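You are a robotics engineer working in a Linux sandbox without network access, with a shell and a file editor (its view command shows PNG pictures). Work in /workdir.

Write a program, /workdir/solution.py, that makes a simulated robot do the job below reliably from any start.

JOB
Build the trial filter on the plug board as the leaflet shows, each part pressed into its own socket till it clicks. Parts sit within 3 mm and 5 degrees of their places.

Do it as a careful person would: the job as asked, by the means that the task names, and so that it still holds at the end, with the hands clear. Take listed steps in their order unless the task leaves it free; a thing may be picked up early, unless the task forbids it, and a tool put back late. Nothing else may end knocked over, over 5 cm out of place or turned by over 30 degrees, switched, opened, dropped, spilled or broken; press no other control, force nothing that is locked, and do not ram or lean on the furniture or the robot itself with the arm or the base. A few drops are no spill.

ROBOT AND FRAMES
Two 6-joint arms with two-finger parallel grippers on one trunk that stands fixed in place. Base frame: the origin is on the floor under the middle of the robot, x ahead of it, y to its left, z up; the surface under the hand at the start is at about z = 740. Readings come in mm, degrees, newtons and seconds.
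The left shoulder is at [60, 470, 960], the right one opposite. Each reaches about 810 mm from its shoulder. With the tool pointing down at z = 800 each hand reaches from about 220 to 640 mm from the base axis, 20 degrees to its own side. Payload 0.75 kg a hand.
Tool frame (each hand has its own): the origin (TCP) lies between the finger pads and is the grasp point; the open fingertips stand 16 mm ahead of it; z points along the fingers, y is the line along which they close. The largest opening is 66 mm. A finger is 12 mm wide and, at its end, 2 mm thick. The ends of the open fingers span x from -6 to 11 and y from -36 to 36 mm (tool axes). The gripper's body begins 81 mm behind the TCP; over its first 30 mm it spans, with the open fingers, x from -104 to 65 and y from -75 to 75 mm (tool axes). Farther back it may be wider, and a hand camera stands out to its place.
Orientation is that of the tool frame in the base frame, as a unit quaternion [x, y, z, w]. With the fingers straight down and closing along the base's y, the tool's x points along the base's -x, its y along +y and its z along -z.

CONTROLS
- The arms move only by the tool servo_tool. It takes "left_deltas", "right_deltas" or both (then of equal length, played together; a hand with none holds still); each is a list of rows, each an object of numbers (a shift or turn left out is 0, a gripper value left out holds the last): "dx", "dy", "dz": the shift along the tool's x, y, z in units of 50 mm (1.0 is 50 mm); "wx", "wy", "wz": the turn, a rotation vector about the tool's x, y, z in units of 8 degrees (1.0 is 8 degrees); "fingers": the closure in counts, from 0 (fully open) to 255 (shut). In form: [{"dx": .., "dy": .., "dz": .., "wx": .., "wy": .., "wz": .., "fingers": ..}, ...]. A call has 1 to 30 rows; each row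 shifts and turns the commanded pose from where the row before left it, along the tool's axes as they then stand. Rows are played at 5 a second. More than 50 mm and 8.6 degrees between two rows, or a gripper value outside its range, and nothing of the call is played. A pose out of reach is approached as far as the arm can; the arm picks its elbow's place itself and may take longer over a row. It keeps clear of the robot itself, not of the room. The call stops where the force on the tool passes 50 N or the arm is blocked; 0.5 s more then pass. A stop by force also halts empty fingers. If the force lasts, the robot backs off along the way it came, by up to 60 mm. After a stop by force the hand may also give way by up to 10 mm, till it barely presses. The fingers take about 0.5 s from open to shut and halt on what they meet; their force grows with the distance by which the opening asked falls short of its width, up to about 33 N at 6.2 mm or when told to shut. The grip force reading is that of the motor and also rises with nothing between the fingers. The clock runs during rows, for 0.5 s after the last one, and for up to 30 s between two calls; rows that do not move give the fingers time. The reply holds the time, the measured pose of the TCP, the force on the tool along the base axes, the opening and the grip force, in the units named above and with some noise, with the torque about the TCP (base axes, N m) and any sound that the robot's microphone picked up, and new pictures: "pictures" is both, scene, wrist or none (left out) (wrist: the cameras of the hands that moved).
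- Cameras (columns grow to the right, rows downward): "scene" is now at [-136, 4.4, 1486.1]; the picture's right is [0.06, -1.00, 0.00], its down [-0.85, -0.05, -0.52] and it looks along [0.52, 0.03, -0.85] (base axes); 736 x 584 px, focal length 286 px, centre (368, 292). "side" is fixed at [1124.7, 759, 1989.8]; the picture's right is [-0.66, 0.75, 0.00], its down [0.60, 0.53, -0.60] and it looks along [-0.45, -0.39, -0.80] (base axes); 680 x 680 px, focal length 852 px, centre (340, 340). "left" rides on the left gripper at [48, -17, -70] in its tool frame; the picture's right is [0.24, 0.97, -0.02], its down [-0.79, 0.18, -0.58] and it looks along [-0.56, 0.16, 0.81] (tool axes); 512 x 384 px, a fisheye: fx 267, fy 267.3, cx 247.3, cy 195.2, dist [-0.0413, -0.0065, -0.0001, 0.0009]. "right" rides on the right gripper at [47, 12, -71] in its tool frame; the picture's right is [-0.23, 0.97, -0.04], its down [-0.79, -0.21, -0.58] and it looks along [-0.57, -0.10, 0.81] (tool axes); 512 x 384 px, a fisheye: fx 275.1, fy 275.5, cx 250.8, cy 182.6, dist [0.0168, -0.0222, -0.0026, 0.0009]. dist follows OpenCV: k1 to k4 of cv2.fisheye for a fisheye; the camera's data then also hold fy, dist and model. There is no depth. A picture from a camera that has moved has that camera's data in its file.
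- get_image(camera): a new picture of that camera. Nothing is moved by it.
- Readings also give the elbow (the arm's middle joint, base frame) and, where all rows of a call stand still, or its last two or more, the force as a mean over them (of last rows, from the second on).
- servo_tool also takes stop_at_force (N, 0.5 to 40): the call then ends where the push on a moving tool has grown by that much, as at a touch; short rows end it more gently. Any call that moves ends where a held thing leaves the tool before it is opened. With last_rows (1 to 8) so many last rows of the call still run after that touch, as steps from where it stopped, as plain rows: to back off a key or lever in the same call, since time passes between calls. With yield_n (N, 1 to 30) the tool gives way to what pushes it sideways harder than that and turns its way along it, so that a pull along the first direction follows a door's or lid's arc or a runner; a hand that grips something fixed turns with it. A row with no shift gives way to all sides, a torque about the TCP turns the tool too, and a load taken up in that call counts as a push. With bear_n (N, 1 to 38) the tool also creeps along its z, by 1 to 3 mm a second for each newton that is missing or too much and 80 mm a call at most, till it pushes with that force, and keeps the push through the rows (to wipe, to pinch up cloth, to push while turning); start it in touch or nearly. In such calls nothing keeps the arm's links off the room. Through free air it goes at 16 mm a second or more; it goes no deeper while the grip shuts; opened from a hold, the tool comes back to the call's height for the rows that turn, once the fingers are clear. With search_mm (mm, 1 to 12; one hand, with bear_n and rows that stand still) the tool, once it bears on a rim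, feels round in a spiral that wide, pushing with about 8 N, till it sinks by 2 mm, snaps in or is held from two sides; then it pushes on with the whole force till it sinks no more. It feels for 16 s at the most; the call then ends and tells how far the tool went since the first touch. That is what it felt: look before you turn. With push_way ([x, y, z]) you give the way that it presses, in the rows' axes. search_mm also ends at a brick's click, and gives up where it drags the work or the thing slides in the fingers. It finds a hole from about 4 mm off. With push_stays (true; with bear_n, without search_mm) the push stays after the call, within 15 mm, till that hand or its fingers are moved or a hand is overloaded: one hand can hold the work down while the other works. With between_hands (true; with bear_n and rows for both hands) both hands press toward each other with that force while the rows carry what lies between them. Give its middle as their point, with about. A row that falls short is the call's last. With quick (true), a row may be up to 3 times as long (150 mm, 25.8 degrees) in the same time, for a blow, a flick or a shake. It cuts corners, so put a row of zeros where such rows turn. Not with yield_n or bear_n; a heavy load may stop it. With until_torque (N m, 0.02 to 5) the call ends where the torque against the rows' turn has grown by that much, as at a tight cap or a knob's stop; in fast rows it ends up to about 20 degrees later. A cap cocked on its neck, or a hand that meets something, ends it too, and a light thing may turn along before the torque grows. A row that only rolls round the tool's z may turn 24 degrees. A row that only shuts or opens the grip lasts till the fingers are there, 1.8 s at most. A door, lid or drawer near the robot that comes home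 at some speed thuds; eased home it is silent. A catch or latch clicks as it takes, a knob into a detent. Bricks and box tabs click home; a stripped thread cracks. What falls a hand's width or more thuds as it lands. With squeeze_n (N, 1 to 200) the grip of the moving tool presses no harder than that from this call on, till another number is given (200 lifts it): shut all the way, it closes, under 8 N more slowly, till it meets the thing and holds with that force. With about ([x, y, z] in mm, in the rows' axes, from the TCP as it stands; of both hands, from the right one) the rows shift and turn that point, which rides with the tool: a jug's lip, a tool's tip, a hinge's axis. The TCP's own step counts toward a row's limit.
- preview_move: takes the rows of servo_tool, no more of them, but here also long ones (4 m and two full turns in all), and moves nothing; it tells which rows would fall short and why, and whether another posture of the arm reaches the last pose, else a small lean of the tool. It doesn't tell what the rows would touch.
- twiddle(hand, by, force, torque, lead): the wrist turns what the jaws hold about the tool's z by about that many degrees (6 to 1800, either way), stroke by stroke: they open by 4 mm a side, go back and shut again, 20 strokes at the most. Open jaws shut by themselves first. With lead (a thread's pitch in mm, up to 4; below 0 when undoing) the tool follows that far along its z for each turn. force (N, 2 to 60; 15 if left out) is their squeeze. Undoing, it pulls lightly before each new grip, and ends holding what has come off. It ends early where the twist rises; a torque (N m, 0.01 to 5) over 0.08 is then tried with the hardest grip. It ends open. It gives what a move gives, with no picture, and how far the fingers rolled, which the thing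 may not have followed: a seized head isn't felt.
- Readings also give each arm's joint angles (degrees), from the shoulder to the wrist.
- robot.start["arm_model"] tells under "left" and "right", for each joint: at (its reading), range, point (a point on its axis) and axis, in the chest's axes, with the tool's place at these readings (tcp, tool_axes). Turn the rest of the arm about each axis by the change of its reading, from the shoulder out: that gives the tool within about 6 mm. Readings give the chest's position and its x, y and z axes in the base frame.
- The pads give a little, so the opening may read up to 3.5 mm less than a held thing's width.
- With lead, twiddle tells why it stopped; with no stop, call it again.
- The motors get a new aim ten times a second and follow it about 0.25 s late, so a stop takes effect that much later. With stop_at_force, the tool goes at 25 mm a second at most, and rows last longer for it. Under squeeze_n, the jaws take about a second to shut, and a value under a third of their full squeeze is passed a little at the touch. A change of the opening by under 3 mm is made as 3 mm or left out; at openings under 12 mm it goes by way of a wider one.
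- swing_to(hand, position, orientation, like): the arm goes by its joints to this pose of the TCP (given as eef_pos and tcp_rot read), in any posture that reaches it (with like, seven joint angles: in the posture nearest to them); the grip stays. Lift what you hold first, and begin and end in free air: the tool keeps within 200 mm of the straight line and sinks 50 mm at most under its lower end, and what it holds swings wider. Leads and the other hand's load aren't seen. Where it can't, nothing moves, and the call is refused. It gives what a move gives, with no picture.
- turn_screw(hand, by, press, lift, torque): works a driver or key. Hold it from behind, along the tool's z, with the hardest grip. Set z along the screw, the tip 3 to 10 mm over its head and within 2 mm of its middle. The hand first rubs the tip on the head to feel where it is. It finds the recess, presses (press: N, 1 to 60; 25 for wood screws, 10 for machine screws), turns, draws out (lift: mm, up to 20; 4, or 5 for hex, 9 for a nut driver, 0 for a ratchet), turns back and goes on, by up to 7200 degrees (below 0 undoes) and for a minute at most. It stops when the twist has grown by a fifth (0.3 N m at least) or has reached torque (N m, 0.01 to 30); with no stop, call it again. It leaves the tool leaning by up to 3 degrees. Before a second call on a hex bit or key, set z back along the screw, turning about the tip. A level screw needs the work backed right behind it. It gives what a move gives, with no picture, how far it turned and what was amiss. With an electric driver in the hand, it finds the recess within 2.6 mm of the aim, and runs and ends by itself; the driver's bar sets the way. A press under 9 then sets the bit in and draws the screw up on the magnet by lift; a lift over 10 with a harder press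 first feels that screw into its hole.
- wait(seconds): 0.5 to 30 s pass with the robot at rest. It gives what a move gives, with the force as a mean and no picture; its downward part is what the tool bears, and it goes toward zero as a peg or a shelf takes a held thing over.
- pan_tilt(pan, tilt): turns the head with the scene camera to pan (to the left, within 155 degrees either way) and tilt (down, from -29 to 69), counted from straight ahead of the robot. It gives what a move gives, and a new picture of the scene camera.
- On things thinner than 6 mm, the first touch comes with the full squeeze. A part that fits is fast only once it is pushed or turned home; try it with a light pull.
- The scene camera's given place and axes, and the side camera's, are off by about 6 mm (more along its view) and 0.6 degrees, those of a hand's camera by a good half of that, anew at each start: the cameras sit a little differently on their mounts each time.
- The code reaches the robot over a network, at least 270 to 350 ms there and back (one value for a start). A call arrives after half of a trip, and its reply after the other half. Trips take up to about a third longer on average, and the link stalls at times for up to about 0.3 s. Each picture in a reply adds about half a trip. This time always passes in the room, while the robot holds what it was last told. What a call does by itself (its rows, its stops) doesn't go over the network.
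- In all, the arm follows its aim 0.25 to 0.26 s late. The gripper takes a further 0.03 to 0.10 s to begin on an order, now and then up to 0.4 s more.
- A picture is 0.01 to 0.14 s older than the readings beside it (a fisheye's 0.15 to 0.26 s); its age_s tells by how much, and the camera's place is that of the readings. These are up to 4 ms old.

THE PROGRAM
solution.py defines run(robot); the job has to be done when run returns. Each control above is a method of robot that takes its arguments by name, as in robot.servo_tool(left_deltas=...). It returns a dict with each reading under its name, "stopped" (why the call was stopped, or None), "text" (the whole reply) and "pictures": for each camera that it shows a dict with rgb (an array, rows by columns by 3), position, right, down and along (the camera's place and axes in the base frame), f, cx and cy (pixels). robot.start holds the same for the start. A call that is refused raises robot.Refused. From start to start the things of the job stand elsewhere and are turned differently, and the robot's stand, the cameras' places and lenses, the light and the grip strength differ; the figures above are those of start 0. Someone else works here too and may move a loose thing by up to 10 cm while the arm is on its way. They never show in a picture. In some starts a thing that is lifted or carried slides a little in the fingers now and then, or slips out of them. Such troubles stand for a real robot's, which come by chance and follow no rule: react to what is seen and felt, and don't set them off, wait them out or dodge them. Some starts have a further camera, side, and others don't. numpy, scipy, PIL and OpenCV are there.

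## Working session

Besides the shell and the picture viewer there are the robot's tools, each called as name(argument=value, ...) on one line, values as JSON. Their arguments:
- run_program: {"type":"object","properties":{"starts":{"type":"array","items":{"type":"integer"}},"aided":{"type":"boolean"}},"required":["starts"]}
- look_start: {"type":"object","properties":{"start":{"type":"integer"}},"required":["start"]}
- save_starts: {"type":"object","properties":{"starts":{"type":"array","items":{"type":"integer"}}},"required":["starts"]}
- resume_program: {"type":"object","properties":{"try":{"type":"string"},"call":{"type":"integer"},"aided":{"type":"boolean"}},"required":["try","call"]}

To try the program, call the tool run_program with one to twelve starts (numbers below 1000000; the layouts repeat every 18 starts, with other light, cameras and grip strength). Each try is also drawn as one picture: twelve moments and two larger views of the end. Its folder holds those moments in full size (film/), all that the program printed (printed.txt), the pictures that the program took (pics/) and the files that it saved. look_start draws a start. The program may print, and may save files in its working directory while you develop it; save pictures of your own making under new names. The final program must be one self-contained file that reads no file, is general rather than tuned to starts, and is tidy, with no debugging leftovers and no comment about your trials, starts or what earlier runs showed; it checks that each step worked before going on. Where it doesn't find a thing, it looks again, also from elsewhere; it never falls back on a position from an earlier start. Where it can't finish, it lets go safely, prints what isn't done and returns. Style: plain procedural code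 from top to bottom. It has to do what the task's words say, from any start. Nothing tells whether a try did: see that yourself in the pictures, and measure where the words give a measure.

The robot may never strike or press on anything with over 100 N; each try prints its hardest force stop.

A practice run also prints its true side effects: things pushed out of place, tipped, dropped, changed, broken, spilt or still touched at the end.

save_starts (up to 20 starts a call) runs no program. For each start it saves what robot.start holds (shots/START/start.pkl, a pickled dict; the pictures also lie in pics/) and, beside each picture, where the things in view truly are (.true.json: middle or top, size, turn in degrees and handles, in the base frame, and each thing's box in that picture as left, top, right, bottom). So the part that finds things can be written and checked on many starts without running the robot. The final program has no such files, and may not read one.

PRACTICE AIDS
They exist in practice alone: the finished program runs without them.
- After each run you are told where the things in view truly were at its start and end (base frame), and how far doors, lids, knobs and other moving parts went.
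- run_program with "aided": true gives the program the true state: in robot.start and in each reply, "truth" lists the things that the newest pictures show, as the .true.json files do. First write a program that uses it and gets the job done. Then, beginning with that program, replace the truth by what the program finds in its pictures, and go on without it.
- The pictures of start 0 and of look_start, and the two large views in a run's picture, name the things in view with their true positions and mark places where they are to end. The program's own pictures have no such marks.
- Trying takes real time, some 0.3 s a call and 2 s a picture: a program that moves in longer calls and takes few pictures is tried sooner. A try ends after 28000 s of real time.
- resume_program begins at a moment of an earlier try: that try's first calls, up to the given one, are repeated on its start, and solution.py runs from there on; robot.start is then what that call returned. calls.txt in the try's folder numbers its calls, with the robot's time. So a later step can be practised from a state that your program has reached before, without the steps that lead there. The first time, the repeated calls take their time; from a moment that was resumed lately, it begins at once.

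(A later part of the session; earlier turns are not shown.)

```bash
cd /workdir && cat src/d_parts.py src/e_see.py
```

```text
# ---------------------------------------------------------------- the shapes of parts and fingers

TABLE = -25.0
WIDE_OPEN = 66.0
# A finger's sections in the tool's frame: z, the span in x, and the thickness.
FINGER = np.array([(-75, -21, 23, 28), (-50, -21, 23, 28), (-5, -9, 12.5, 9.8), (16, -2.5, 8.5, 1.6)])
WIDTH, THICKNESS, PIN_LENGTH = 34.0, 17.0, 15.0


def block(x, y, z):
    """The corners of a box with these spans."""
    return np.array([(a, b, c) for a in x for b in y for c in z], float)


def disc(diameter, thickness, top, rounding=0.45):
    """A disc with a rounded rim that stands on edge, with its axis along y."""
    rim = min(rounding * thickness, diameter / 2)
    rings = [(diameter / 2 - rim * (1 - np.cos(a)), np.sign(a) * (thickness / 2 - rim) + rim * np.sin(a))
             for a in np.radians([-80, -25, 25, 80])]
    return np.array([(radius * np.sin(a), y, top - diameter / 2 + radius * np.cos(a))
                     for a in np.arange(16) * np.pi / 8 for radius, y in rings])


def rod(diameter, length, top):
    return disc(diameter, length, top, 0.04)[:, [1, 0, 2]]


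# Part frame: the origin between the pins on the plug's underside, x through the pins, z up.
# For each kind, the height of its plug and the component on top of it.
SHAPES = {
    "fuse": (18, rod(5.5, 20, 25)), "resistor": (18, rod(6, 18, 25)), "ferrite": (18, rod(10, 24.5, 30)),
    "large choke": (18, disc(30, 11, 48.5)), "small choke": (18, disc(21.5, 8, 40)),
    "varistor": (18, disc(20, 4, 40)), "film capacitor": (18, block((-13, 13), (-5, 5), (18, 37))),
    "4.7 nF capacitor": (18, disc(14, 4, 34)), "1 nF capacitor": (18, disc(10, 4, 30)),
    "line link": (28, None), "neutral link": (28, None), "earth link": (28, None),
}
PINS = [block((x - 1.7, x + 1.7), (-1.5, 1.5), (-PIN_LENGTH, 0)) for x in (-PIN_OFFSET, PIN_OFFSET)]


def plug(kind, grown=0.0):
    x, y = WIDTH / 2 + grown, THICKNESS / 2 + grown
    return block((-x, x), (-y, y), (-grown, SHAPES[kind][0] + grown))


def solids_of(kind):
    return [*PINS, plug(kind)] + ([] if SHAPES[kind][1] is None else [SHAPES[kind][1]])


def top_of(kind):
    return solids_of(kind)[-1][:, 2].max()


def fingers(gap, grown=0.0):
    """The two fingers as convex solids in the tool's frame."""
    one = np.concatenate([block((low - grown, high + grown), (gap / 2, gap / 2 + thick + grown), (z + grown,))
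                          for z, low, high, thick in FINGER])
    return [one, one * (1, -1, 1)]


def silhouette(picture, view, solid):
    """The pixels round a convex solid, in order."""
    points = apply(view, solid)
    ahead = unit(points.mean(0))
    across = unit(np.cross(ahead, X + 0.1 * Y))
    flat = points @ np.array([across, np.cross(ahead, across)]).T / np.maximum(points @ ahead, 0.1)[:, None]
    ring = points[cv2.convexHull(flat.astype(np.float32), returnPoints=False).ravel()]
    fine = np.linspace(ring, np.roll(ring, -1, 0), 8, endpoint=False, axis=1)
    return project(picture, fine.reshape(-1, 3))


def covered(picture, view, solids):
    """Which pixels show these convex solids."""
    mask = np.zeros(picture["rgb"].shape[:2], np.uint8)
    for solid in solids:
        if apply(view, solid)[:, 2].max() > 0:
            cv2.fillPoly(mask, [np.round(8 * silhouette(picture, view, solid)).astype(np.int32)], 1, shift=3)
    return mask > 0


def clear_view(picture):
    """Which pixels of a hand's picture show something other than its own fingers."""
    height, width = picture["rgb"].shape[:2]
    pixels = np.stack(np.meshgrid(np.arange(width), np.arange(height)), -1)
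    own = covered(picture, inverse(picture["pose"]) @ picture["tool"], fingers(max(picture["gap"], 42), 2))
    return (in_view(picture, pixels, 1) & ~own).astype(np.float32)


# ---------------------------------------------------------------- fitting a part's outline to pictures

ROUNDING = 1.8
RIM, CREASE, PIN, COMPONENT = range(4)
LYING = np.array([X, Z, -Y]).T
ON_END = np.array([Z, X, Y]).T
# The tones of each plug and its component, against the grey of the board's pads.
COLOURS = {
    "fuse": ((0, -0.04, 0.08), (0.05, -0.15, -0.15)),
    "resistor": ((0.28, 0.11, -0.03), (0.15, -0.28, -0.35)),
    "ferrite": ((-0.03, -0.01, -0.15), (-0.05, -0.03, -1.0)),
    "large choke": ((-0.03, -0.03, -1.18), (-0.2, -0.37, -0.83)),
    "small choke": ((0.29, 0.53, -0.45), (0.1, -0.75, -0.45)),
    "varistor": ((1.03, -0.13, -0.68), None),
    "film capacitor": ((0.07, -0.86, -0.21), None),
    "4.7 nF capacitor": ((-0.75, 0, -0.56), (-0.5, 0.25, -0.35)),
    "1 nF capacitor": ((0.47, -0.54, -0.34), None),
    "line link": ((0.3, -0.33, -0.7), None),
    "neutral link": ((-0.5, 0.48, -0.57), None),
    "earth link": ((-0.72, -0.51, -0.61), None),
}


def plug_edges(height):
    """Points along the axes of a plug's rounded edges, their ways, and the normals of the faces beside them."""
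    half = np.array([WIDTH, THICKNESS, height]) / 2 - ROUNDING
    rows = []
    for way, a, b in ((X, Y, Z), (Y, Z, X), (Z, X, Y)):
        length = half @ way - 1.2
        rows += [(half * (i * a + j * b) + along * way + height / 2 * Z, way, i * a, j * b)
                 for i in (-1, 1) for j in (-1, 1) for along in np.linspace(-length, length, int(length / 2.4) + 1)]
    return np.array(rows).transpose(1, 0, 2)


EDGES = {height: plug_edges(height) for height in (18, 28)}
PIN_POINTS = np.array([(x, 0, z) for x in (-PIN_OFFSET, PIN_OFFSET) for z in (-4, -8, -12)])
LABEL = block(np.arange(-10, 11, 2.5), (THICKNESS / 2,), (2.8, 7.5, 9, 10.5, 15.2)).reshape(-1, 5, 3)


def behind(eye, points, solid, margin=0.0):
    """Which points the box round a solid hides from the eye."""
    with np.errstate(divide="ignore", invalid="ignore"):
        low, high = ((corner - eye) / (points - eye) for corner in (solid.min(0) - margin, solid.max(0) + margin))
    return np.maximum(np.minimum(low, high).max(-1), 0) < np.minimum(np.maximum(low, high).min(-1), 1)


def outline(kind, eye):
    """The edges of a part that an eye sees: points, outward ways and what they belong to."""
    height, component = SHAPES[kind]
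    points, ways, first, second = EDGES[height]
    sight = unit(eye - points)
    facing = np.sort([np.sum(sight * first, 1), np.sum(sight * second, 1)], 0)
    normals = unit(np.cross(ways, sight))
    normals *= np.where(np.sum(normals * (first + second), 1) < 0, -1, 1)[:, None]
    groups = np.where(facing[0] > 0, CREASE, RIM)
    points = points + ROUNDING * np.where(groups[:, None] == RIM, normals, unit(first + second))
    keep = (facing[1] > 0) & ((facing[0] <= 0) | (facing[0] > 0.22))
    if component is not None:
        keep &= ~behind(eye, points, component) & ~(behind(points - 60 * sight, points, component) & (groups == RIM))
    pieces = [(points[keep], normals[keep], groups[keep])]
    across = unit(np.cross(Z, eye - PIN_POINTS))
    extras = [(PIN_POINTS + 1.6 * way, way, PIN) for way in (across, -across)]
    if component is not None:
        ahead = unit(component.mean(0) - eye)
        side = unit(np.cross(ahead, X + 0.013 * Y))
        flat = (component @ np.array([side, np.cross(ahead, side)]).T).astype(np.float32)
        ring = component[cv2.convexHull(flat, returnPoints=False).ravel()]
        sides = np.roll(ring, -1, 0) - ring
        lengths = np.linalg.norm(np.cross(sides, ahead), axis=1)
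        marks = np.interp((np.arange(16) + 0.5) / 16, np.r_[0, np.cumsum(lengths)] / lengths.sum(), np.arange(len(ring) + 1))
        index = marks.astype(int)
        extras.append((ring[index] + (marks % 1)[:, None] * sides[index], unit(np.cross(sides[index], ahead)), COMPONENT))
    for points, normals, group in extras:
        keep = ~behind(eye, points, plug(kind), 1.0)
        pieces.append((points[keep], normals[keep], np.full(keep.sum(), group)))
    return [np.concatenate(values) for values in zip(*pieces)]


def tones_of(rgb):
    """Colours as redness, blueness and brightness, in which a change of light is only a shift."""
    mix = np.array([[1, -1, 0], [0, -1, 1], [1 / 3, 1 / 3, 1 / 3]], np.float32)
    return np.log(cv2.GaussianBlur(rgb.astype(np.float32), (0, 0), 0.5) + 12) @ mix.T


def contrast(a, b):
    square = (a - b) ** 2 @ np.array([1, 1, 0.7], np.float32)
    return square / (square + 0.16 ** 2)


def likeness(tones, colour, leeway=1.0):
    """How well these tones can be lit or shaded faces of one colour."""
    slack = leeway * (0.1 + 0.2 * np.linalg.norm(colour[..., :2], axis=-1))
    return np.exp(-0.5 * ((tones - colour) ** 2 @ np.array([1, 1, 0.05], np.float32)) / slack ** 2)


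def colour_costs(tones, usual):
    """How unlike a usual colour these tones are; cameras differ most in how strong they show it."""
    def tamed(values):
        return values / (1 + np.linalg.norm(values[..., :2], axis=-1, keepdims=True) * (1, 1, 0))

    return np.sum(((tamed(tones) - tamed(np.array(usual))) / (0.065, 0.075, 0.19)) ** 2, -1)


def edge_scores(picture, kind, frame, shifts):
    """How well a part fits a picture, from 0 to 1, at this pose with each of these shifts."""
    view = inverse(picture["pose"]) @ frame
    eye = inverse(view)[:3, 3]
    points, normals, groups = outline(kind, eye)
    depth = max(1.5, np.linalg.norm(eye) / 160)
    places = project(picture, apply(inverse(picture["pose"]), frame[:3, 3] + np.r_[[np.zeros(3)], shifts]))
    moves = (places[1:] - places[0])[:, None]
    pixels = project(picture, apply(view, [points - depth * normals, points + depth * normals]))[:, None] + moves
    inside, outside = sample(picture["tones"], pixels) - picture["grey"]
    rim, pin, top = groups == RIM, groups == PIN, groups == COMPONENT
    colour = np.median(inside[:, rim], 1, keepdims=True)
    plug_tone, top_tone = COLOURS[kind]
    fits = contrast(inside, outside)
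    fits[:, groups <= CREASE] *= likeness(inside[:, groups <= CREASE], colour)
    fits[:, rim] *= 1 - 0.5 * likeness(outside[:, rim], colour)
    fits[:, top] *= 0.2 + 0.8 * likeness(inside[:, top], np.array(top_tone) if top_tone else colour, 1.4)
    beyond = sample(picture["tones"], project(picture, apply(view, points[pin] - (3.2 + depth) * normals[pin])) + moves)
    beyond = beyond - picture["grey"]
    fits[:, pin] = np.minimum(fits[:, pin], contrast(inside[:, pin], beyond))
    fits[:, pin] *= 1 - 0.7 * contrast(0.6 * beyond, 0.6 * outside[:, pin])
    seen = sample(picture["clear"], pixels[1]) * np.array([1, 0.3, 1, 1])[groups]
    scores = np.sum(fits * seen, 1) / np.maximum(seen.sum(1), 0.5 * len(points))
    if abs(unit(eye)[1]) > 0.4:
        label = sample(picture["tones"], project(picture, apply(view, LABEL * (1, np.sign(eye[1]), 1))) + moves[:, None])
        lettering = np.abs(label[:, :, 1:-1, 2] - label[:, :, (0, -1), 2].mean(2, keepdims=True)).mean(2)
        margins = np.abs(label[:, :, 0, 2] - label[:, :, -1, 2])
        scores *= 0.7 + 0.3 * np.clip((np.median(lettering, 1) - 0.5 * margins.mean(1)) / 0.05, 0, 1)
    else:
        scores *= 0.9
    return scores - 0.08 * np.log1p(colour_costs(colour[:, 0] + 0.1 * Z, plug_tone) / 6)


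def centred(kind, axes, place):
    """The pose of a part with the middle of its plug at this place."""
    return pose(axes, place) @ pose(place=-SHAPES[kind][0] / 2 * Z)


def middle_of(kind, frame):
    return apply(frame, SHAPES[kind][0] / 2 * Z)


def best_pose(pictures, kind, frames, shifts):
    """The best of these poses with any of these shifts, after its score."""
    scores = np.mean([[edge_scores(p, kind, frame, shifts) for frame in frames] for p in pictures], 0)
    i, j = np.unravel_index(scores.argmax(), scores.shape)
    return scores[i, j], shifted(frames[i], shifts[j])


def score_of(pictures, kind, frame):
    """How well a part fits the two pictures that it fits best; something may hide it in others."""
    return np.mean(sorted(edge_scores(picture, kind, frame, np.zeros((1, 3)))[0] for picture in pictures)[-2:])


def plug_colour(pictures, kind, frame):
    """The colour of the plug's face that is turned most to each camera, clear of its label."""
    half = np.array([WIDTH, THICKNESS, SHAPES[kind][0]]) / 2
    grid = block(*[(-1, -0.5, 0, 0.5, 1)] * 3)
    colours = []
    for picture in pictures:
        view = inverse(picture["pose"]) @ frame
        sight = unit(inverse(view)[:3, 3] - half * Z) * (0.7, 1, 0.7)
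        axis = np.abs(sight).argmax()
        rim = grid[(grid[:, axis] == np.sign(sight[axis])) & (np.sum(np.abs(grid) == 1, 1) > 1)]
        pixels = project(picture, apply(view, rim * (half - 2.6 * (np.arange(3) != axis)) + half * Z))
        colours.append(np.median(sample(picture["tones"], pixels), 0) - picture["grey"])
    return np.median(colours, 0)


def match_edges(picture, kind, frame, reach):
    """Finds the plug's edges within reach (mm) of where this pose has them."""
    view = inverse(picture["pose"]) @ frame
    points, normals, groups = outline(kind, inverse(view)[:3, 3])
    pixels = project(picture, apply(view, points))
    across = project(picture, apply(view, points + normals)) - pixels
    scale = np.linalg.norm(across, axis=1).mean()
    across = unit(across)
    steps = np.arange(-int(2 * reach * scale) - 5, int(2 * reach * scale) + 6) / 2
    lines = pixels[:, None] + steps[:, None] * across[:, None]
    sideways = (across[:, ::-1] * (1, -1))[:, None] * 0.8 * scale
    tones = sum(sample(picture["tones"], lines + k * sideways) for k in (-1, 0, 1)) / 3 - picture["grey"]
    strength = np.sqrt((tones[:, 5:-1] - tones[:, 1:-5]) ** 2 @ (1, 1, 0.5))
    like = likeness(tones, plug_colour([picture], kind, frame))
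    trust = np.where(groups[:, None] == RIM, like[:, :-6] * (1 - 0.6 * like[:, 6:]), 1)
    trust = trust * np.exp(-0.5 * (steps[3:-3] / steps[-4]) ** 2)
    ridge = strength >= ndimage.maximum_filter1d(strength, 3, axis=1)
    index = np.argmax(ridge * np.sqrt(strength) * trust, 1)
    shift, peak, _ = peaks(strength * (np.abs(np.arange(strength.shape[1]) - index[:, None]) < 2), steps[3:-3])
    found = pixels + shift[:, None] * across
    keep = (peak > 0.05) & (np.abs(shift) < steps[-4] - 0.3) & (sample(picture["clear"], found) > 0.9)
    return points[keep], found[keep], (across * np.array([1, 0.5, 0.4, 0.4])[groups, None])[keep]


def refine(pictures, kind, frame, weight, prior=None):
    """The pose near this one whose edges fit the pictures best; weight tells how firm the prior is."""
    prior = frame if prior is None else prior
    views = [inverse(picture["pose"]) for picture in pictures]
    for reach, spread in ((3, 1.5), (2, 0.9), (1.2, 0.7)):
        matches = [match_edges(picture, kind, frame, reach) for picture in pictures]

        def misses(trial):
            return np.concatenate([np.sum((project(picture, apply(view @ trial, points)) - found) * across, 1)
                                   for picture, view, (points, found, across) in zip(pictures, views, matches)])

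        frame, _ = fit_pose(misses, frame, prior, weight, spread, rounds=3)
    return frame


# ---------------------------------------------------------------- finding the things on the bench

BENCH_BOX = (-580.0, 580.0, -216.0, 330.0)
RACK_SIZE = np.array([110.0, 280.0, 21.5])
LEAFLET_WIDTH = 420.0
FAINT, SURE = 0.25, 0.55
RESTING = doubt((4, 4, 0.15), (0.2, 0.2, 8))


def within(box, points, margin=0.0):
    x, y = points[..., 0], points[..., 1]
    return (x > box[0] - margin) & (x < box[1] + margin) & (y > box[2] - margin) & (y < box[3] + margin)


def tones_at(picture, points):
    pixels = project(picture, apply(inverse(picture["pose"]), points))
    return sample(picture["tones"], pixels[sample(picture["clear"], pixels) > 0.9])


def develop(job, picture):
    """Gives a picture its tones, its clear pixels and the tone that the board's grey has in its light."""
    picture["tones"], picture["clear"] = tones_of(picture["rgb"]), clear_view(picture)
    bench = level_grid(BENCH_BOX, 10, TABLE)
    mat = tones_at(picture, bench[~within((-240, 240, -150, 999), bench) & within(BENCH_BOX, bench, -12)])
    pads = tones_at(picture, np.concatenate([apply(seat, block((-8, 0, 8), (-11, 11), (0,))) for seat in SEATS]))
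    picture["pads"] = np.median(pads, 0) if len(pads) > 30 else None
    picture["mat"] = np.median(mat[mat[:, 0] < np.percentile(mat[:, 0], 15) + 0.1], 0) if len(mat) > 30 else job.mat + 5.3 * Z
    picture["grey"] = (picture["mat"] - job.mat).astype(np.float32)


def view_quality(picture, points):
    """How closely and how steeply a picture shows these points; 0 where it doesn't."""
    local = apply(inverse(picture["pose"]), points)
    rise = np.maximum(picture["pose"][2, 3] - points[..., 2], 0)
    return sample(picture["clear"], project(picture, local)) * 300 * rise / np.sum(local ** 2, -1)


def best_views(pictures, place, count):
    ring = place + block((-20, 0, 20), (-20, 0, 20), (0,))
    quality = np.array([np.mean(view_quality(picture, ring) ** 0.25) for picture in pictures])
    return [pictures[i] for i in np.argsort(-quality)[:count] if quality[i] > max(0.5, 0.8 * quality.max())]


def bench_map(pictures, grid):
    """The tones of a level grid, each point from the pictures that show it best; and where it is seen."""
    total, weights = np.zeros(grid.shape), np.full(grid.shape[:2] + (1,), 1e-12)
    for picture in pictures:
        weight = view_quality(picture, grid)[..., None] ** 5
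        total += weight * (sample(picture["tones"], project(picture, apply(inverse(picture["pose"]), grid))) - picture["grey"])
        weights += weight
    return (total / weights).astype(np.float32), weights[..., 0] > 0.2 ** 5


def find_oblong(pale, grid, half, allowed, angles, open_back=False):
    """The pose of the pale oblong of this size with mat round it."""
    step = grid[0, 1, 0] - grid[0, 0, 0]
    reach = step * int((np.hypot(*half) + 15) / step)
    patch = level_grid((-reach, reach + 1, -reach, reach + 1), step)
    best = (-np.inf, None)
    for angle in angles:
        local = (patch @ turn(Z, angle))[..., :2]
        out = np.max(np.abs(local) - half, -1)
        wanted = np.clip(-out / step, -1, 1) * np.where(out < -14, 0.2, out < 14) * (local[..., 1] < (16 - half[1] if open_back else np.inf))
        score = np.where(allowed, cv2.filter2D(pale - 0.5, -1, wanted.astype(np.float32)), -np.inf)
        if score.max() > best[0]:
            best = (score.max(), pose(turn(Z, angle), grid.reshape(-1, 3)[score.argmax()] * (1, 1, 0) + TABLE * Z))
    return best[1]


def find_furniture(job, pictures):
    """Finds the two racks and the foot of the leaflet."""
    def pale(grid):
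        tones, seen = bench_map(pictures, grid)
        greyness = 1 - tones[..., :2] @ job.mat[:2] / (job.mat[:2] @ job.mat[:2])
        return (np.clip(2 * greyness - 0.5, 0, 1) * (tones[..., 2] > -0.6) * seen).astype(np.float32)

    grid = level_grid(BENCH_BOX, 2.0, TABLE + RACK_SIZE[2])
    image = pale(grid) * ~within(BOARD_BOX, grid, 6)
    job.racks = [find_oblong(image, grid, RACK_SIZE[:2] / 2, (side * grid[..., 0] > 275) & (grid[..., 1] < 150),
                             np.arange(-40, 40.1, 1)) for side in (-1, 1)]
    grid = level_grid(BENCH_BOX, 3.0, TABLE)
    image = pale(grid) * ~within(BOARD_BOX, grid, 12)
    job.leaflet = find_oblong(image, grid, np.array([LEAFLET_WIDTH / 2, 25]), within((-150, 150, 125, 320), grid),
                              np.arange(-30, 30.1, 1), open_back=True) @ pose(place=-25 * Y)


def on_rack(job, points, margin=0.0):
    box = np.repeat(RACK_SIZE[:2] / 2, 2) * (-1, 1, -1, 1)
    return np.any([within(box, apply(inverse(rack), points), margin) for rack in job.racks], 0)


def ground(job, place, margin=0.0):
    """The height of what lies under a place."""
    if within(BOARD_BOX, place, margin):
        return 0.0
    return TABLE + RACK_SIZE[2] * on_rack(job, place, margin)


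def blots(job, pictures, kinds):
    """For each kind, the places where its colour stands out from the mat, the racks or the board."""
    found = {kind: [] for kind in kinds}
    for height in (TABLE + 15, 14):
        grid = level_grid(np.add(BENCH_BOX, (0, 0, -14, 0)), 2.0, height)
        tones, seen = bench_map(pictures, grid)
        if height < 0:
            oddness = (tones - job.mat) ** 2 @ (1, 1, 0.12)
            seen &= ~within(BOARD_BOX, grid, 4) & ~on_rack(job, grid, 4)
            seen &= ~within((-LEAFLET_WIDTH / 2, LEAFLET_WIDTH / 2, 6, 400), apply(inverse(job.leaflet), grid), 12)
        else:
            oddness = (tones + 0.05 * Z) ** 2 @ (1, 1, 0.3)
            seen &= within(BOARD_BOX, grid, 3) | on_rack(job, grid, 3)
        weight = seen * oddness / (oddness + 0.04) * np.where(within(BENCH_BOX, grid, -4), 1, 0.3)
        for kind in kinds:
            match = np.exp(-colour_costs(tones, COLOURS[kind][0]) / 14)
            image = cv2.GaussianBlur(weight * match, (0, 0), 3.5)
            image -= np.maximum(*(ndimage.grey_opening(image, size) for size in ((1, 45), (45, 1))))
            tops = (image == ndimage.maximum_filter(image, 15)) & (image > 0.08)
            found[kind] += zip(image[tops], grid[tops])
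    return {kind: [place for _, place in sorted(items, key=lambda item: -item[0])] for kind, items in found.items()}


def stances(job, kind, place):
    """The ways in which a part can rest at a place, the likeliest first: lists of poses."""
    def spun(axes, height, sweep=360):
        return [centred(kind, turn(Z, angle) @ axes, (*place[:2], height)) @ pose(place=-extra * (1 - axes[2, 2] ** 2) * Z)
                for angle in range(0, sweep, 10)]

    floor, half = ground(job, place), SHAPES[kind][0] / 2
    extra = 0 if COLOURS[kind][1] else 0.3 * (top_of(kind) - 2 * half)
    ways = [spun(LYING, floor + THICKNESS / 2), spun(ON_END, floor + WIDTH / 2)]
    if floor > TABLE:
        ways.insert(0, spun(np.eye(3), floor + half, 180))
    if SHAPES[kind][1] is None:
        ways.append(spun(turn(X, 180), floor + half, 180))
    return ways


def sighting(job, pictures, kind, place):
    """The pose near a place in which a part of this kind fits the pictures best, after its score."""
    views = best_views(pictures, place, 3)
    shifts = level_grid((-15.75, 16, -15.75, 16), 2.25).reshape(-1, 3)
    best = (0, None)
    for frames in stances(job, kind, place):
        if not views or best[0] > SURE:
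            break
        frame = refine(views, kind, best_pose(views[:2], kind, frames, shifts)[1], RESTING)
        rivals = [frame]
        if SHAPES[kind][1] is None:
            rivals += [refine(views, kind, centred(kind, turn(Z, angle) @ frame[:3, :3], middle_of(kind, frame)), RESTING)
                       for angle in (90, 180, 270)]
        best = max(best, *[(score_of(views, kind, frame), frame) for frame in rivals], key=first_of)
    return best


def sightings(job, pictures, kinds, taken=()):
    """Finds a part for each of these kinds, away from places that are taken: (score, pose) or (0, None)."""
    def near(place, others):
        return [i for i, other in enumerate(others) if np.linalg.norm((place - other)[:2]) < 19]

    def owner(spot):
        return max((score, kind) for (kind, other), (score, _) in found.items() if other == spot)

    spots, found = [], {}
    queues = {kind: [place for place in places if not near(place, taken)]
              for kind, places in blots(job, pictures, sorted(set(kinds))).items()}
    for rank in range(14):
        for kind, places in queues.items():
            owners = [owner(spot) for spot in range(len(spots))]
            own = [place for place, (score, other) in zip(spots, owners) if other == kind and score > SURE + 0.05]
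            known = [place for place, (score, _) in zip(spots, owners) if score > SURE + 0.15]
            if not places or (len(own) >= kinds.count(kind) and rank > kinds.count(kind)):
                continue
            place = places.pop(0)
            if near(place, own + known * (rank >= kinds.count(kind))):
                continue
            score, frame = sighting(job, pictures, kind, place)
            if score > FAINT and not near(middle_of(kind, frame), taken):
                place = middle_of(kind, frame)
                spots += [] if near(place, spots) else [place]
                key = kind, near(place, spots)[0]
                found[key] = max(found.get(key, (0, None)), (score, frame), key=first_of)
    table = [[found.get((kind, spot), (0, None)) for spot in range(len(spots) + len(kinds))] for kind in kinds]
    rows, columns = linear_sum_assignment([[-score ** 2 for score, _ in row] for row in table])
    return [table[row][column] for row, column in zip(rows, columns)]
```

```bash
cd /workdir && cat src/f_move.py src/g_plan.py
```

```text
# ---------------------------------------------------------------- moving soft joints exactly

def weight_torques(arm, joints):
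    """The torques (N m) that the arm's own weight puts on its joints."""
    tool, points, axes = chain(arm, joints)
    torques = np.zeros(6)
    for newtons, middle, count in ((7.7, 0.32 * points[1] + 0.68 * points[2], 2),
                                   (7.2, 0.38 * points[2] + 0.62 * points[3], 3),
                                   (6.9, apply(tool, (-20, 0, -100)), 6)):
        lever = middle - points[:count]
        torques[:count] += newtons / 1000 * (axes[:count, 1] * lever[:, 0] - axes[:count, 0] * lever[:, 1])
    return torques


def drag_terms(arm, joints, ways):
    torques = weight_torques(arm, joints)
    return np.stack([-torques, ways, ways * np.abs(torques)], 1)


def lead(arm, joints, ways):
    """How far the aim must lie ahead of joints that turn these ways (0: at rest, with no pull)."""
    return np.radians(np.sum(drag_terms(arm, joints, ways) * arm.drag, 1))


def learn_drag(arm, which):
    terms = drag_terms(arm, arm.joints, arm.ways)
    surprise = np.degrees(arm.aim - arm.joints - lead(arm, arm.joints, arm.ways))
    for joint in np.flatnonzero(which):
        spread = arm.drag_scatter[joint] @ terms[joint]
        variance = terms[joint] @ spread + 0.2 ** 2
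        if surprise[joint] ** 2 < 16 * variance:
            arm.drag[joint] += spread * surprise[joint] / variance
            arm.drag_scatter[joint] -= 0.7 * np.outer(spread, spread) / variance


def take_readings(job, reply):
    job.clicked |= any(sound in str(reply.get("heard")) for sound in ("snap", "click"))
    for arm in job.arms:
        angles = np.radians(np.delete(reply[arm.name + "_joint angles"], 2))
        arm.joints = angles
        for _ in range(2):
            tool, points, axes = chain(arm, arm.joints)
            scale = np.array([8, 8, 8, 900, 900, 900])
            slope = np.vstack([scale[:, None] * levers(points, axes, tool[:3, 3]), 1200 * np.eye(6)])
            miss = np.r_[scale * offset(read_tool(reply, arm.name), tool), 1200 * (angles - arm.joints)]
            arm.joints = arm.joints + np.linalg.lstsq(slope, miss, rcond=None)[0]
        arm.gap = reply[arm.name + "_finger_gap"]
        arm.force = arm.base[:3, :3] @ reply[arm.name + "_ft_force"]
        arm.moment = arm.base[:3, :3] @ reply[arm.name + "_moment"] * 1000
    return reply


def servo_row(before, after):
    step = inverse(before) @ after
    values = np.r_[step[:3, 3] / 50, np.degrees(rotation_vector(step)) / 8]
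    return dict(zip(("dx", "dy", "dz", "wx", "wy", "wz"), np.where(np.abs(values) > 1e-9, values, 0).tolist()))


def play(job, arm, aims, gap=None, **options):
    """Gives the joints one aim after another, five a second, and the fingers an opening."""
    aims = [*np.linspace(arm.aim, aims[0], int(np.abs(aims[0] - arm.aim).sum() / 0.2) + 2)[1:-1], *aims]
    for first in range(0, len(aims), 30):
        batch = aims[first:first + 30]
        tools = [forward(arm, joints) for joints in [arm.aim, *batch]]
        rows = [servo_row(a, b) for a, b in zip(tools, tools[1:])]
        if gap is not None:
            rows[0]["fingers"] = int(np.clip(round(255 * (1 - gap / WIDE_OPEN)), 0, 255))
        if np.any(np.array([apart(a, b) for a, b in zip(tools, tools[1:])]) > (48, 8.2)):
            options = dict(options, quick=True)
        reply = take_readings(job, job.robot.servo_tool(**{arm.name + "_deltas": rows}, **options))
        arm.aim = batch[-1]
        if reply["stopped"] or "out of reach" in reply["text"]:
            arm.aim = arm.goal = arm.joints
            arm.adrift = True
            break
    return reply


def pin_aim(job, arm):
    """Gives the arm an aim that is known exactly, which it isn't at the start or after a stop."""
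    aim = arm.joints + lead(arm, arm.joints, np.zeros(6))
    tool = forward(arm, aim)
    try:
        reply = job.robot.swing_to(hand=arm.name, position=tool[:3, 3].tolist(),
                                   orientation=Rotation.from_matrix(tool[:3, :3]).as_quat().tolist(),
                                   like=np.insert(np.degrees(aim), 2, 0).tolist())
    except job.robot.Refused:
        say("pin refused")
        return
    take_readings(job, reply)
    arm.aim, arm.goal, arm.adrift = aim, arm.joints, False


def subdivided(path, step):
    return np.concatenate([path[:1]] + [np.linspace(a, b, int(np.abs((b - a) * (1, 1, 1, 0.5, 0.5, 0.3)).max() / step) + 2)[1:]
                                        for a, b in zip(path, path[1:])])


def pace(arm, path, stride):
    """Spreads rows along a path of joint angles, at most a stride (mm) apart, gently at both ends."""
    fine = subdivided(path, 0.06)
    tools = [forward(arm, joints) for joints in fine]
    lengths = np.array([apart(a, b) for a, b in zip(tools, tools[1:])]) * (1, 4.2)
    lengths = np.maximum(lengths.max(1), 3 * np.degrees(np.abs(np.diff(fine, axis=0)).max(1)))
    marks = np.r_[0, np.cumsum(lengths + 1e-9)]
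    count = 0
    while True:
        count += 1
        index = np.arange(count)
        steps = np.minimum(stride, np.minimum(15 + 25 * index, 2 + 7 * (count - 1 - index) ** 1.6))
        if steps.sum() >= marks[-1]:
            break
    wanted = np.cumsum(steps) * marks[-1] / steps.sum()
    return list(np.stack([np.interp(wanted, marks, column) for column in fine.T], 1))


def follow(job, arm, path, stride=70, rest=1, free=True, **options):
    """Takes the joints through these angles, aiming ahead of them by their sag and friction."""
    aims, turned, anchor = [], np.zeros(6), arm.joints
    for joints in pace(arm, [arm.joints, *path], stride):
        moves = np.abs(joints - anchor) > np.radians(0.07)
        ways = np.where(moves, np.sign(joints - anchor), arm.ways)
        turned = np.where(ways == arm.ways, turned, 0) + moves * np.abs(joints - anchor)
        anchor, arm.ways = np.where(moves, joints, anchor), ways
        aims.append(joints + lead(arm, joints, ways))
    arm.goal = path[-1]
    reply = play(job, arm, aims + aims[-1:] * rest, **options)
    if free and rest and not arm.adrift:
        learn_drag(arm, turned > np.radians(0.8))
    return reply


def line_to(arm, tool, start=None):
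    """Joint angles along the straight line to a pose of the tool."""
    start = tool_at(arm) if start is None else start
    distance, angle = apart(start, tool)
    count = int(max(distance / 12, angle / 5)) + 1
    return [joints_for(arm, between(start, tool, (k + 1) / count)) for k in range(count)]


def miss_of(arm, tool, point):
    """How far a point that rides with the tool is from where this pose would put it."""
    return apply(tool_at(arm), point) - apply(tool, point)


def settle(job, arm, tool, limits, axes=np.eye(3), point=(0, 0, 12), tries=7):
    """Corrects the aim till a point of the tool is within limits (mm, along these axes) of its place."""
    goal = arm.goal = joints_for(arm, tool)
    for _ in range(tries):
        miss = miss_of(arm, tool, point) @ axes
        say("   settle", miss, np.degrees(arm.joints - goal) * 10)
        if np.linalg.norm(miss / limits) < 1 and apart(tool_at(arm), tool)[1] < 1.5:
            return True
        short = goal - arm.joints
        short *= np.abs(short) > np.radians([0.05, 0.1, 0.1, 0.15, 0.12, 0.4])
        ways = np.where(short != 0, np.sign(short), arm.ways)
        aim = np.where(ways == arm.ways, arm.aim + 0.8 * short, goal + lead(arm, goal, 0.85 * ways))
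        arm.ways = ways
        if play(job, arm, [0.15 * arm.aim + 0.85 * aim, aim])["stopped"]:
            return False
    return np.linalg.norm(miss_of(arm, tool, point) @ axes / limits) < 1.6


def relax(job, arm, rows=1, **options):
    """Aims at where the arm is, so that it neither pushes nor pulls."""
    arm.ways, arm.goal = np.zeros(6), arm.joints
    aim = arm.joints + lead(arm, arm.joints, arm.ways)
    return play(job, arm, pace(arm, [arm.aim, aim], 40) + [aim] * (rows - 1), **options)


def snap(job, arm, reply=None):
    """A picture of the hand's camera with its true pose; the board in it improves the arm's model."""
    picture = (reply or job.robot.get_image(camera=arm.name))["pictures"][arm.name]
    camera, known, count = camera_over_board(picture, tool_at(arm) @ arm.mount, rough=len(arm.views) < 5)
    say("   snap", arm.name, picture["call"], count, offset(camera, tool_at(arm) @ arm.mount) * [1, 1, 1, 57, 57, 57])
    if count:
        scatter = np.linalg.inv(known + doubt(30, 10)) + np.linalg.inv(doubt(0.1, 0.03))
        arm.views.append((arm.joints, camera, scatter))
        calibrate(arm, 3 if len(arm.views) < 12 else 1)
    reckoned = tool_at(arm) @ arm.mount
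    picture["pose"] = nudged(reckoned, np.linalg.solve(known + doubt(0.5, 0.12), known @ offset(camera, reckoned)))
    picture["tool"] = picture["pose"] @ inverse(arm.mount)
    picture["gap"], picture["matches"] = arm.gap, count
    develop(job, picture)
    note("snap", hand=arm.name, pose=picture["pose"], tool=picture["tool"], gap=arm.gap, matches=count, tools=[tool_at(a) for a in job.arms], gaps=[a.gap for a in job.arms], jobmat=job.mat)
    return picture


# ---------------------------------------------------------------- where a hand can safely be

JOINT_ROOM = np.radians([(-120, -50, 20, -170, 8, -173), (130, 68.5, 160, 170, 114, 173)])
JOINT_EASE = np.radians([2, 0.8, 4, 4, 4, 3])
PARKED = np.radians([-10, -10, 100, 0, 90, 0])
# Costs grow steeply near limits and obstacles; a touch counts as 1. Nothing costlier than this is tried.
TOO_COSTLY = 12.0


def box_round(frame, solid, margin=0.0):
    low, high = solid.min(0), solid.max(0)
    return frame @ pose(place=(low + high) / 2), (high - low) / 2 + margin


def part_boxes(kind, frame):
    return [box_round(frame, solid) for solid in [np.concatenate(PINS), *solids_of(kind)[2:]]]


def obstacles(job, but=None):
    """Boxes round the bench, the robot's stand and the parts that no hand holds, but one."""
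    here, stand = np.eye(4), job.arms[0].base
    boxes = [box_round(here, block((-1500, 1500), (-900, 900), (-400, TABLE - 2))),
             box_round(here, block((-1500, 1500), (350, 900), (-400, 900))),
             box_round(here, block(BOARD_BOX[:2], BOARD_BOX[2:], (-400, -2))),
             box_round(stand, block((-400, 188), (-900, 900), (0, 854))),
             box_round(job.leaflet @ pose(turn(X, -26)), block((-210, 210), (0, 200), (-50, 310)), 8)]
    boxes += [box_round(here, block((side * 620, side * 1500), (-900, 900), (-400, 60))) for side in (-1, 1)]
    boxes += [box_round(stand, arm.shoulder + block((-100, 100), (-100, 100), (-400, 60))) for arm in job.arms]
    boxes += [box_round(rack, block((-0.5, 0.5), (-0.5, 0.5), (-9, 1)) * RACK_SIZE, 1) for rack in job.racks]
    for part in job.parts:
        if part is not but and part.frame is not None and all(arm.part is not part for arm in job.arms):
            boxes += part_boxes(part.kind, part.frame)
    return boxes


def hand_balls(arm, gap):
    """Balls (x, y, z, radius) that fill the fingers, their rail, the cameras and the wrist, in the tool's frame."""
    balls = []
    for z in (14.7, 12, 8.5, 4, -2, -9, -18, -28, -39, -50, -62):
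        low, high, thick = (np.interp(z, FINGER[:, 0], column) for column in FINGER.T[1:])
        balls += [(x, side * (gap + thick) / 2, z, thick / 2) for x in (low + thick / 2, high - thick / 2) for side in (-1, 1)]
    balls += [(x, y, -86, 17) for x in (-10, 10) for y in range(-63, 64, 21)]
    balls += [(x, y, z, 14) for x, z in ((-55, -120), (-73, -113), (-90, -106), (-95, -118), (-85, -128))
              for y in (-13, 13)]
    balls += [(54, arm.stated_mount[1, 3], -79, 19), (40, 0, -105, 22), (0, 0, -125, 38), (0, 0, -165, 42), (0, 0, -205, 48)]
    return np.array(balls, np.float32)


def part_balls(kind):
    return np.array([(x, 0, z, 8.5) for x in (-9.5, 9.5) for z in np.linspace(-7, top_of(kind) - 8, 5)], np.float32)


def risk(boxes, frames, balls):
    """How near these balls come to the boxes, for each of these poses."""
    points = (balls[:, :3] @ frames[:, :3, :3].transpose(0, 2, 1) + frames[:, None, :3, 3]).astype(np.float32)
    low, high = (points - balls[:, 3:]).min(1) - 8, (points + balls[:, 3:]).max(1) + 8
    costs = np.zeros(len(frames))
    for frame, half in boxes:
        middle, extent = frame[:3, 3], np.abs(frame[:3, :3]) @ half
        near = np.all((low < middle + extent) & (high > middle - extent), 1)
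        local = np.abs(frame[:3, :3].T.astype(np.float32) @ (points[near] - middle.astype(np.float32)).reshape(-1, 3).T)
        local -= half[:, None]
        distance = np.sqrt(np.sum(np.maximum(local, 0) ** 2, 0)) + np.minimum(local.max(0), 0)
        clearance = (distance.reshape(-1, len(balls)) - balls[:, 3]).min(1)
        costs[near] += np.exp(-np.maximum(clearance, -15) / 1.6) * (1 + np.maximum(-15 - clearance, 0))
    return costs


def strain(joints):
    room = np.minimum(joints - JOINT_ROOM[0], JOINT_ROOM[1] - joints)
    return np.exp(np.minimum(-room / JOINT_EASE, 20)).sum(-1) + TOO_COSTLY * np.any(room < 0, -1)


def hand_costs(arm, boxes, tools, gap, rise=50.0):
    """What speaks against bringing the hand straight down to each of these poses."""
    costs = np.full(len(tools), np.inf)
    able = np.flatnonzero(tools[:, 2, 2] < -0.3)
    if len(able):
        low, high = joints_for(arm, tools[able]), joints_for(arm, shifted(tools[able], rise * Z))
        costs[able] = np.maximum(strain(low), strain(high)) + (np.abs(high - low).max(1) / 0.9) ** 4
        able = costs < TOO_COSTLY
        costs[able] += risk(boxes, tools[able], hand_balls(arm, gap))
    return costs


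def viewpoints(job, arm, place, distance):
    """Joint angles at which the hand's camera looks down at a place, and what speaks against each."""
    slants = [(0, 0)] + [(slant, angle) for slant in (12, 24, 36, 48) for angle in range(0, 360, 30)]
    hold = pose(turn(X, 8)) @ inverse(arm.mount)
    tools = np.array([pose(turn(turn(Z, angle) @ X, slant) @ turn(Z, spin) @ turn(X, 180), place)
                      for slant, angle in slants for spin in range(0, 360, 20)]) @ pose(place=-distance * Z) @ hold
    boxes = [(frame, half + 12) for frame, half in obstacles(job)]
    costs = hand_costs(arm, boxes, tools, WIDE_OPEN, rise=0) + (np.repeat(slants, 18, 0)[:, 0] / 45) ** 2
    return joints_for(arm, tools), costs


def route(job, arm, start, goal, gap):
    """Joint angles that lead from start to goal, with the arm raised as far as the things on the way need."""
    balls = hand_balls(arm, gap)
    if arm.part:
        load = part_balls(arm.part.kind)
        balls = np.r_[balls, np.c_[apply(arm.hold, load[:, :3]), load[:, 3]]]
    balls[:, 3] += min(16, 60 * np.abs(goal - start).max())
    boxes, lift = obstacles(job), np.radians([0, -1, 0, 0, 0, 0])
    best = (np.inf, None)
    for first in (0, 4, 10, 22):
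        for last in (0, 4, 10, 22):
            path = [start, start + first * lift, goal + last * lift, goal]
            tools = np.array([tool_at(arm, joints) for joints in subdivided(path, 0.04)])
            costs = risk(boxes, tools, balls)
            excess = np.log1p(costs.max()) - np.log1p(max(costs[0], costs[-1]))
            best = min(best, (10 * excess + np.log1p(costs).sum() / 50 + (first + last) / 100, path[1:]), key=first_of)
            if best[0] < 0.03:
                return best[1]
    return best[1]


# ---------------------------------------------------------------- choosing grips

FLIPS = np.array([np.eye(4), pose(turn(Z, 180))])
# The point between the pads that holds a part, in the tool's frame.
PINCH = np.array([2.5, 0, 10])


def grips(kind):
    """Ways to hold a part: the tool's poses in the part's frame, the widths held, and what speaks against each."""
    middle, top = min(SHAPES[kind][0] - 7, 14), top_of(kind)
    found = []
    for across, start, width, height, cost in ((X, Z, WIDTH, middle, 0), (Y, Z, THICKNESS, middle, 0.2),
                                               (Z, Y, top, top / 2, 0.3 if SHAPES[kind][1] is None else 1)):
        for angle in range(0, 360, 4):
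            ahead = turn(across, angle) @ start
            found += [(pose(np.array([np.cross(way, ahead), way, ahead]).T, height * Z) @ pose(place=-PINCH), width, cost)
                      for way in (across, -across)]
    return [np.array(values) for values in zip(*found)]


GRIPS = {kind: grips(kind) for kind in SHAPES}


def grip_costs(arm, boxes, tools, widths, play):
    """What speaks against these poses of the hand, each open by some play more than a width."""
    costs = np.zeros(len(tools))
    for width in set(widths):
        costs[widths == width] = hand_costs(arm, boxes, tools[widths == width], min(width + play, WIDE_OPEN))
    return costs


def plugging_costs(arm, boxes, kind, seat):
    """For each grip, what speaks against plugging the part in with it."""
    frames, widths, _ = GRIPS[kind]
    costs = np.min([grip_costs(arm, boxes, seat @ flip @ frames, widths, 3) for flip in FLIPS], 0)
    return costs + 0.3 * (1 + frames[:, 2, 2]) + TOO_COSTLY * (frames[:, 2, 2] > -0.5)


def picks(arm, boxes, part):
    """The ways to pick a part up, best first: (cost, grip's number, tool's pose, opening, whether it is square)."""
    frames, widths, own = GRIPS[part.kind]
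    boxes = boxes + [box_round(part.frame, pin, -1) for pin in PINS]
    found = []
    for lean in (0, -8, 8, -16, 16):
        askew = pose(turn(X, lean), PINCH) @ pose(place=-PINCH)
        for play, rise, extra in ((12, 0, 0), (6, 0, 0.3), (8, 4, 0.6), (4, 5, 1.5)):
            tools = shifted(part.frame @ frames @ askew, rise * Z)
            costs = grip_costs(arm, boxes, tools, widths, play) + own + extra + (lean / 14) ** 2
            found += [(costs[k] + 0.2 * (1 + tools[k, 2, 2]), k, tools[k], widths[k] + play, not lean and not rise)
                      for k in np.flatnonzero(costs < TOO_COSTLY)]
    return sorted(found, key=first_of)


def resting_places(job, boxes, kind, seat):
    """Poses to lay a part down in, best first, and what speaks against going on from each to its socket."""
    mat = level_grid((-520, 521, -175, 150), 52, TABLE).reshape(-1, 3)
    mat = mat[~within(BOARD_BOX, mat, 35) & ~on_rack(job, mat, 35)]
    places = np.r_[block(np.arange(-200, 201, 20), (-112, -90, -60, -30, 0), (0,)), mat]
    rests = np.repeat([[centred(kind, turn(Z, angle) @ LYING, THICKNESS / 2 * Z) for angle in range(0, 360, 15)]],
                      len(places), 0)
    rests[..., :3, 3] += places[:, None]
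    rests = rests.reshape(-1, 4, 4)
    costs = risk(boxes, shifted(rests, 12 * Z), part_balls(kind) + (0, 0, 0, 6)) + 0.2 * (rests[:, 2, 3] < 0)
    rests, costs = rests[costs < 1], costs[costs < 1]

    frames, widths, _ = GRIPS[kind]
    plugging = [plugging_costs(arm, boxes, kind, seat) + TOO_COSTLY * ((frames[:, 1, 2] > -0.5) | (widths != WIDTH))
                for arm in job.arms]
    onward = 3 + np.min(plugging) + np.linalg.norm(rests[:, :2, 3] - (0, -110), axis=1) / 300
    for arm, values in zip(job.arms, plugging):
        for k in [k for k in np.argsort(values)[:8] if values[k] < TOO_COSTLY]:
            onward = np.minimum(onward, values[k] + hand_costs(arm, boxes, rests @ frames[k], WIDTH + 16))
    order = np.argsort(costs + onward)
    return rests[order], (costs + onward)[order]


def best_rest(arm, boxes, rests, values, grip, width, limit):
    """The cost and the pose of the best resting place that this grip reaches, if it is below a limit."""
    best = (limit, None)
    for first in range(0, len(rests), 300):
        if values[first] > best[0] - 0.05:
            break
        ends = (rests[first:first + 300, None] @ FLIPS).reshape(-1, 4, 4)
        costs = hand_costs(arm, boxes, ends @ grip, width + 12) + np.repeat(values[first:first + 300], 2)
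        best = min(best, (costs.min(), ends[costs.argmin()]), key=first_of)
    return best


def plan_move(job, part, seat):
    """The best next move with a part: into its socket, or to a rest where it can be gripped for that."""
    boxes, (frames, widths, _) = obstacles(job, but=part), GRIPS[part.kind]
    moves = []
    for arm in job.arms:
        plugging = plugging_costs(arm, boxes, part.kind, seat)
        for cost, k, tool, opening, square in picks(arm, boxes, part):
            cost += sum(1.0 for failed in part.failures if np.all(np.array(apart(failed, tool)) < (12, 15)))
            moves.append(SimpleNamespace(arm=arm, grip=k, tool=tool, width=widths[k], opening=opening, rest=None,
                                         picking=cost, cost=cost + plugging[k] + (0 if square else 3)))
    best = min(moves, key=lambda move: move.cost, default=None)
    if best is None or best.cost < 0.7:
        return best
    rests, values = resting_places(job, boxes, part.kind, seat)
    tried = set()
    for move in sorted(moves, key=lambda move: move.picking):
        sort = (move.arm.name, move.grip // 8, move.grip % 2)
        if sort not in tried:
            tried.add(sort)
            cost, rest = best_rest(move.arm, boxes, rests, values + move.picking + 0.5, frames[move.grip], move.width,
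                                   min(best.cost, TOO_COSTLY))
            if rest is not None:
                best = SimpleNamespace(**dict(vars(move), cost=cost, rest=rest))
    return best if best.cost < TOO_COSTLY else None


def socket_order(job):
    """The leaflet's steps in turn, from the back row forward, so that no part is in the way of a later one."""
    def rank(index):
        step, _, _, y, angle = SOCKETS[index]
        return step, 0 if angle else -y

    def cost(index):
        boxes = fixed + [box for other in left if other != index for box in part_boxes(SOCKETS[other][1], SEATS[other])]
        slanted = GRIPS[SOCKETS[index][1]][0][:, 1, 2] < -0.6
        return min(plugging_costs(arm, boxes, SOCKETS[index][1], SEATS[index])[slanted].min() for arm in job.arms)

    fixed = obstacles(SimpleNamespace(**dict(vars(job), parts=[])))
    left, order = list(range(len(SOCKETS))), []
    while left:
        last = min((index for index in left if rank(index) == max(map(rank, left))), key=cost)
        say("order", last, SOCKETS[last], cost(last))
        left.remove(last)
        order.insert(0, last)
    return order
```

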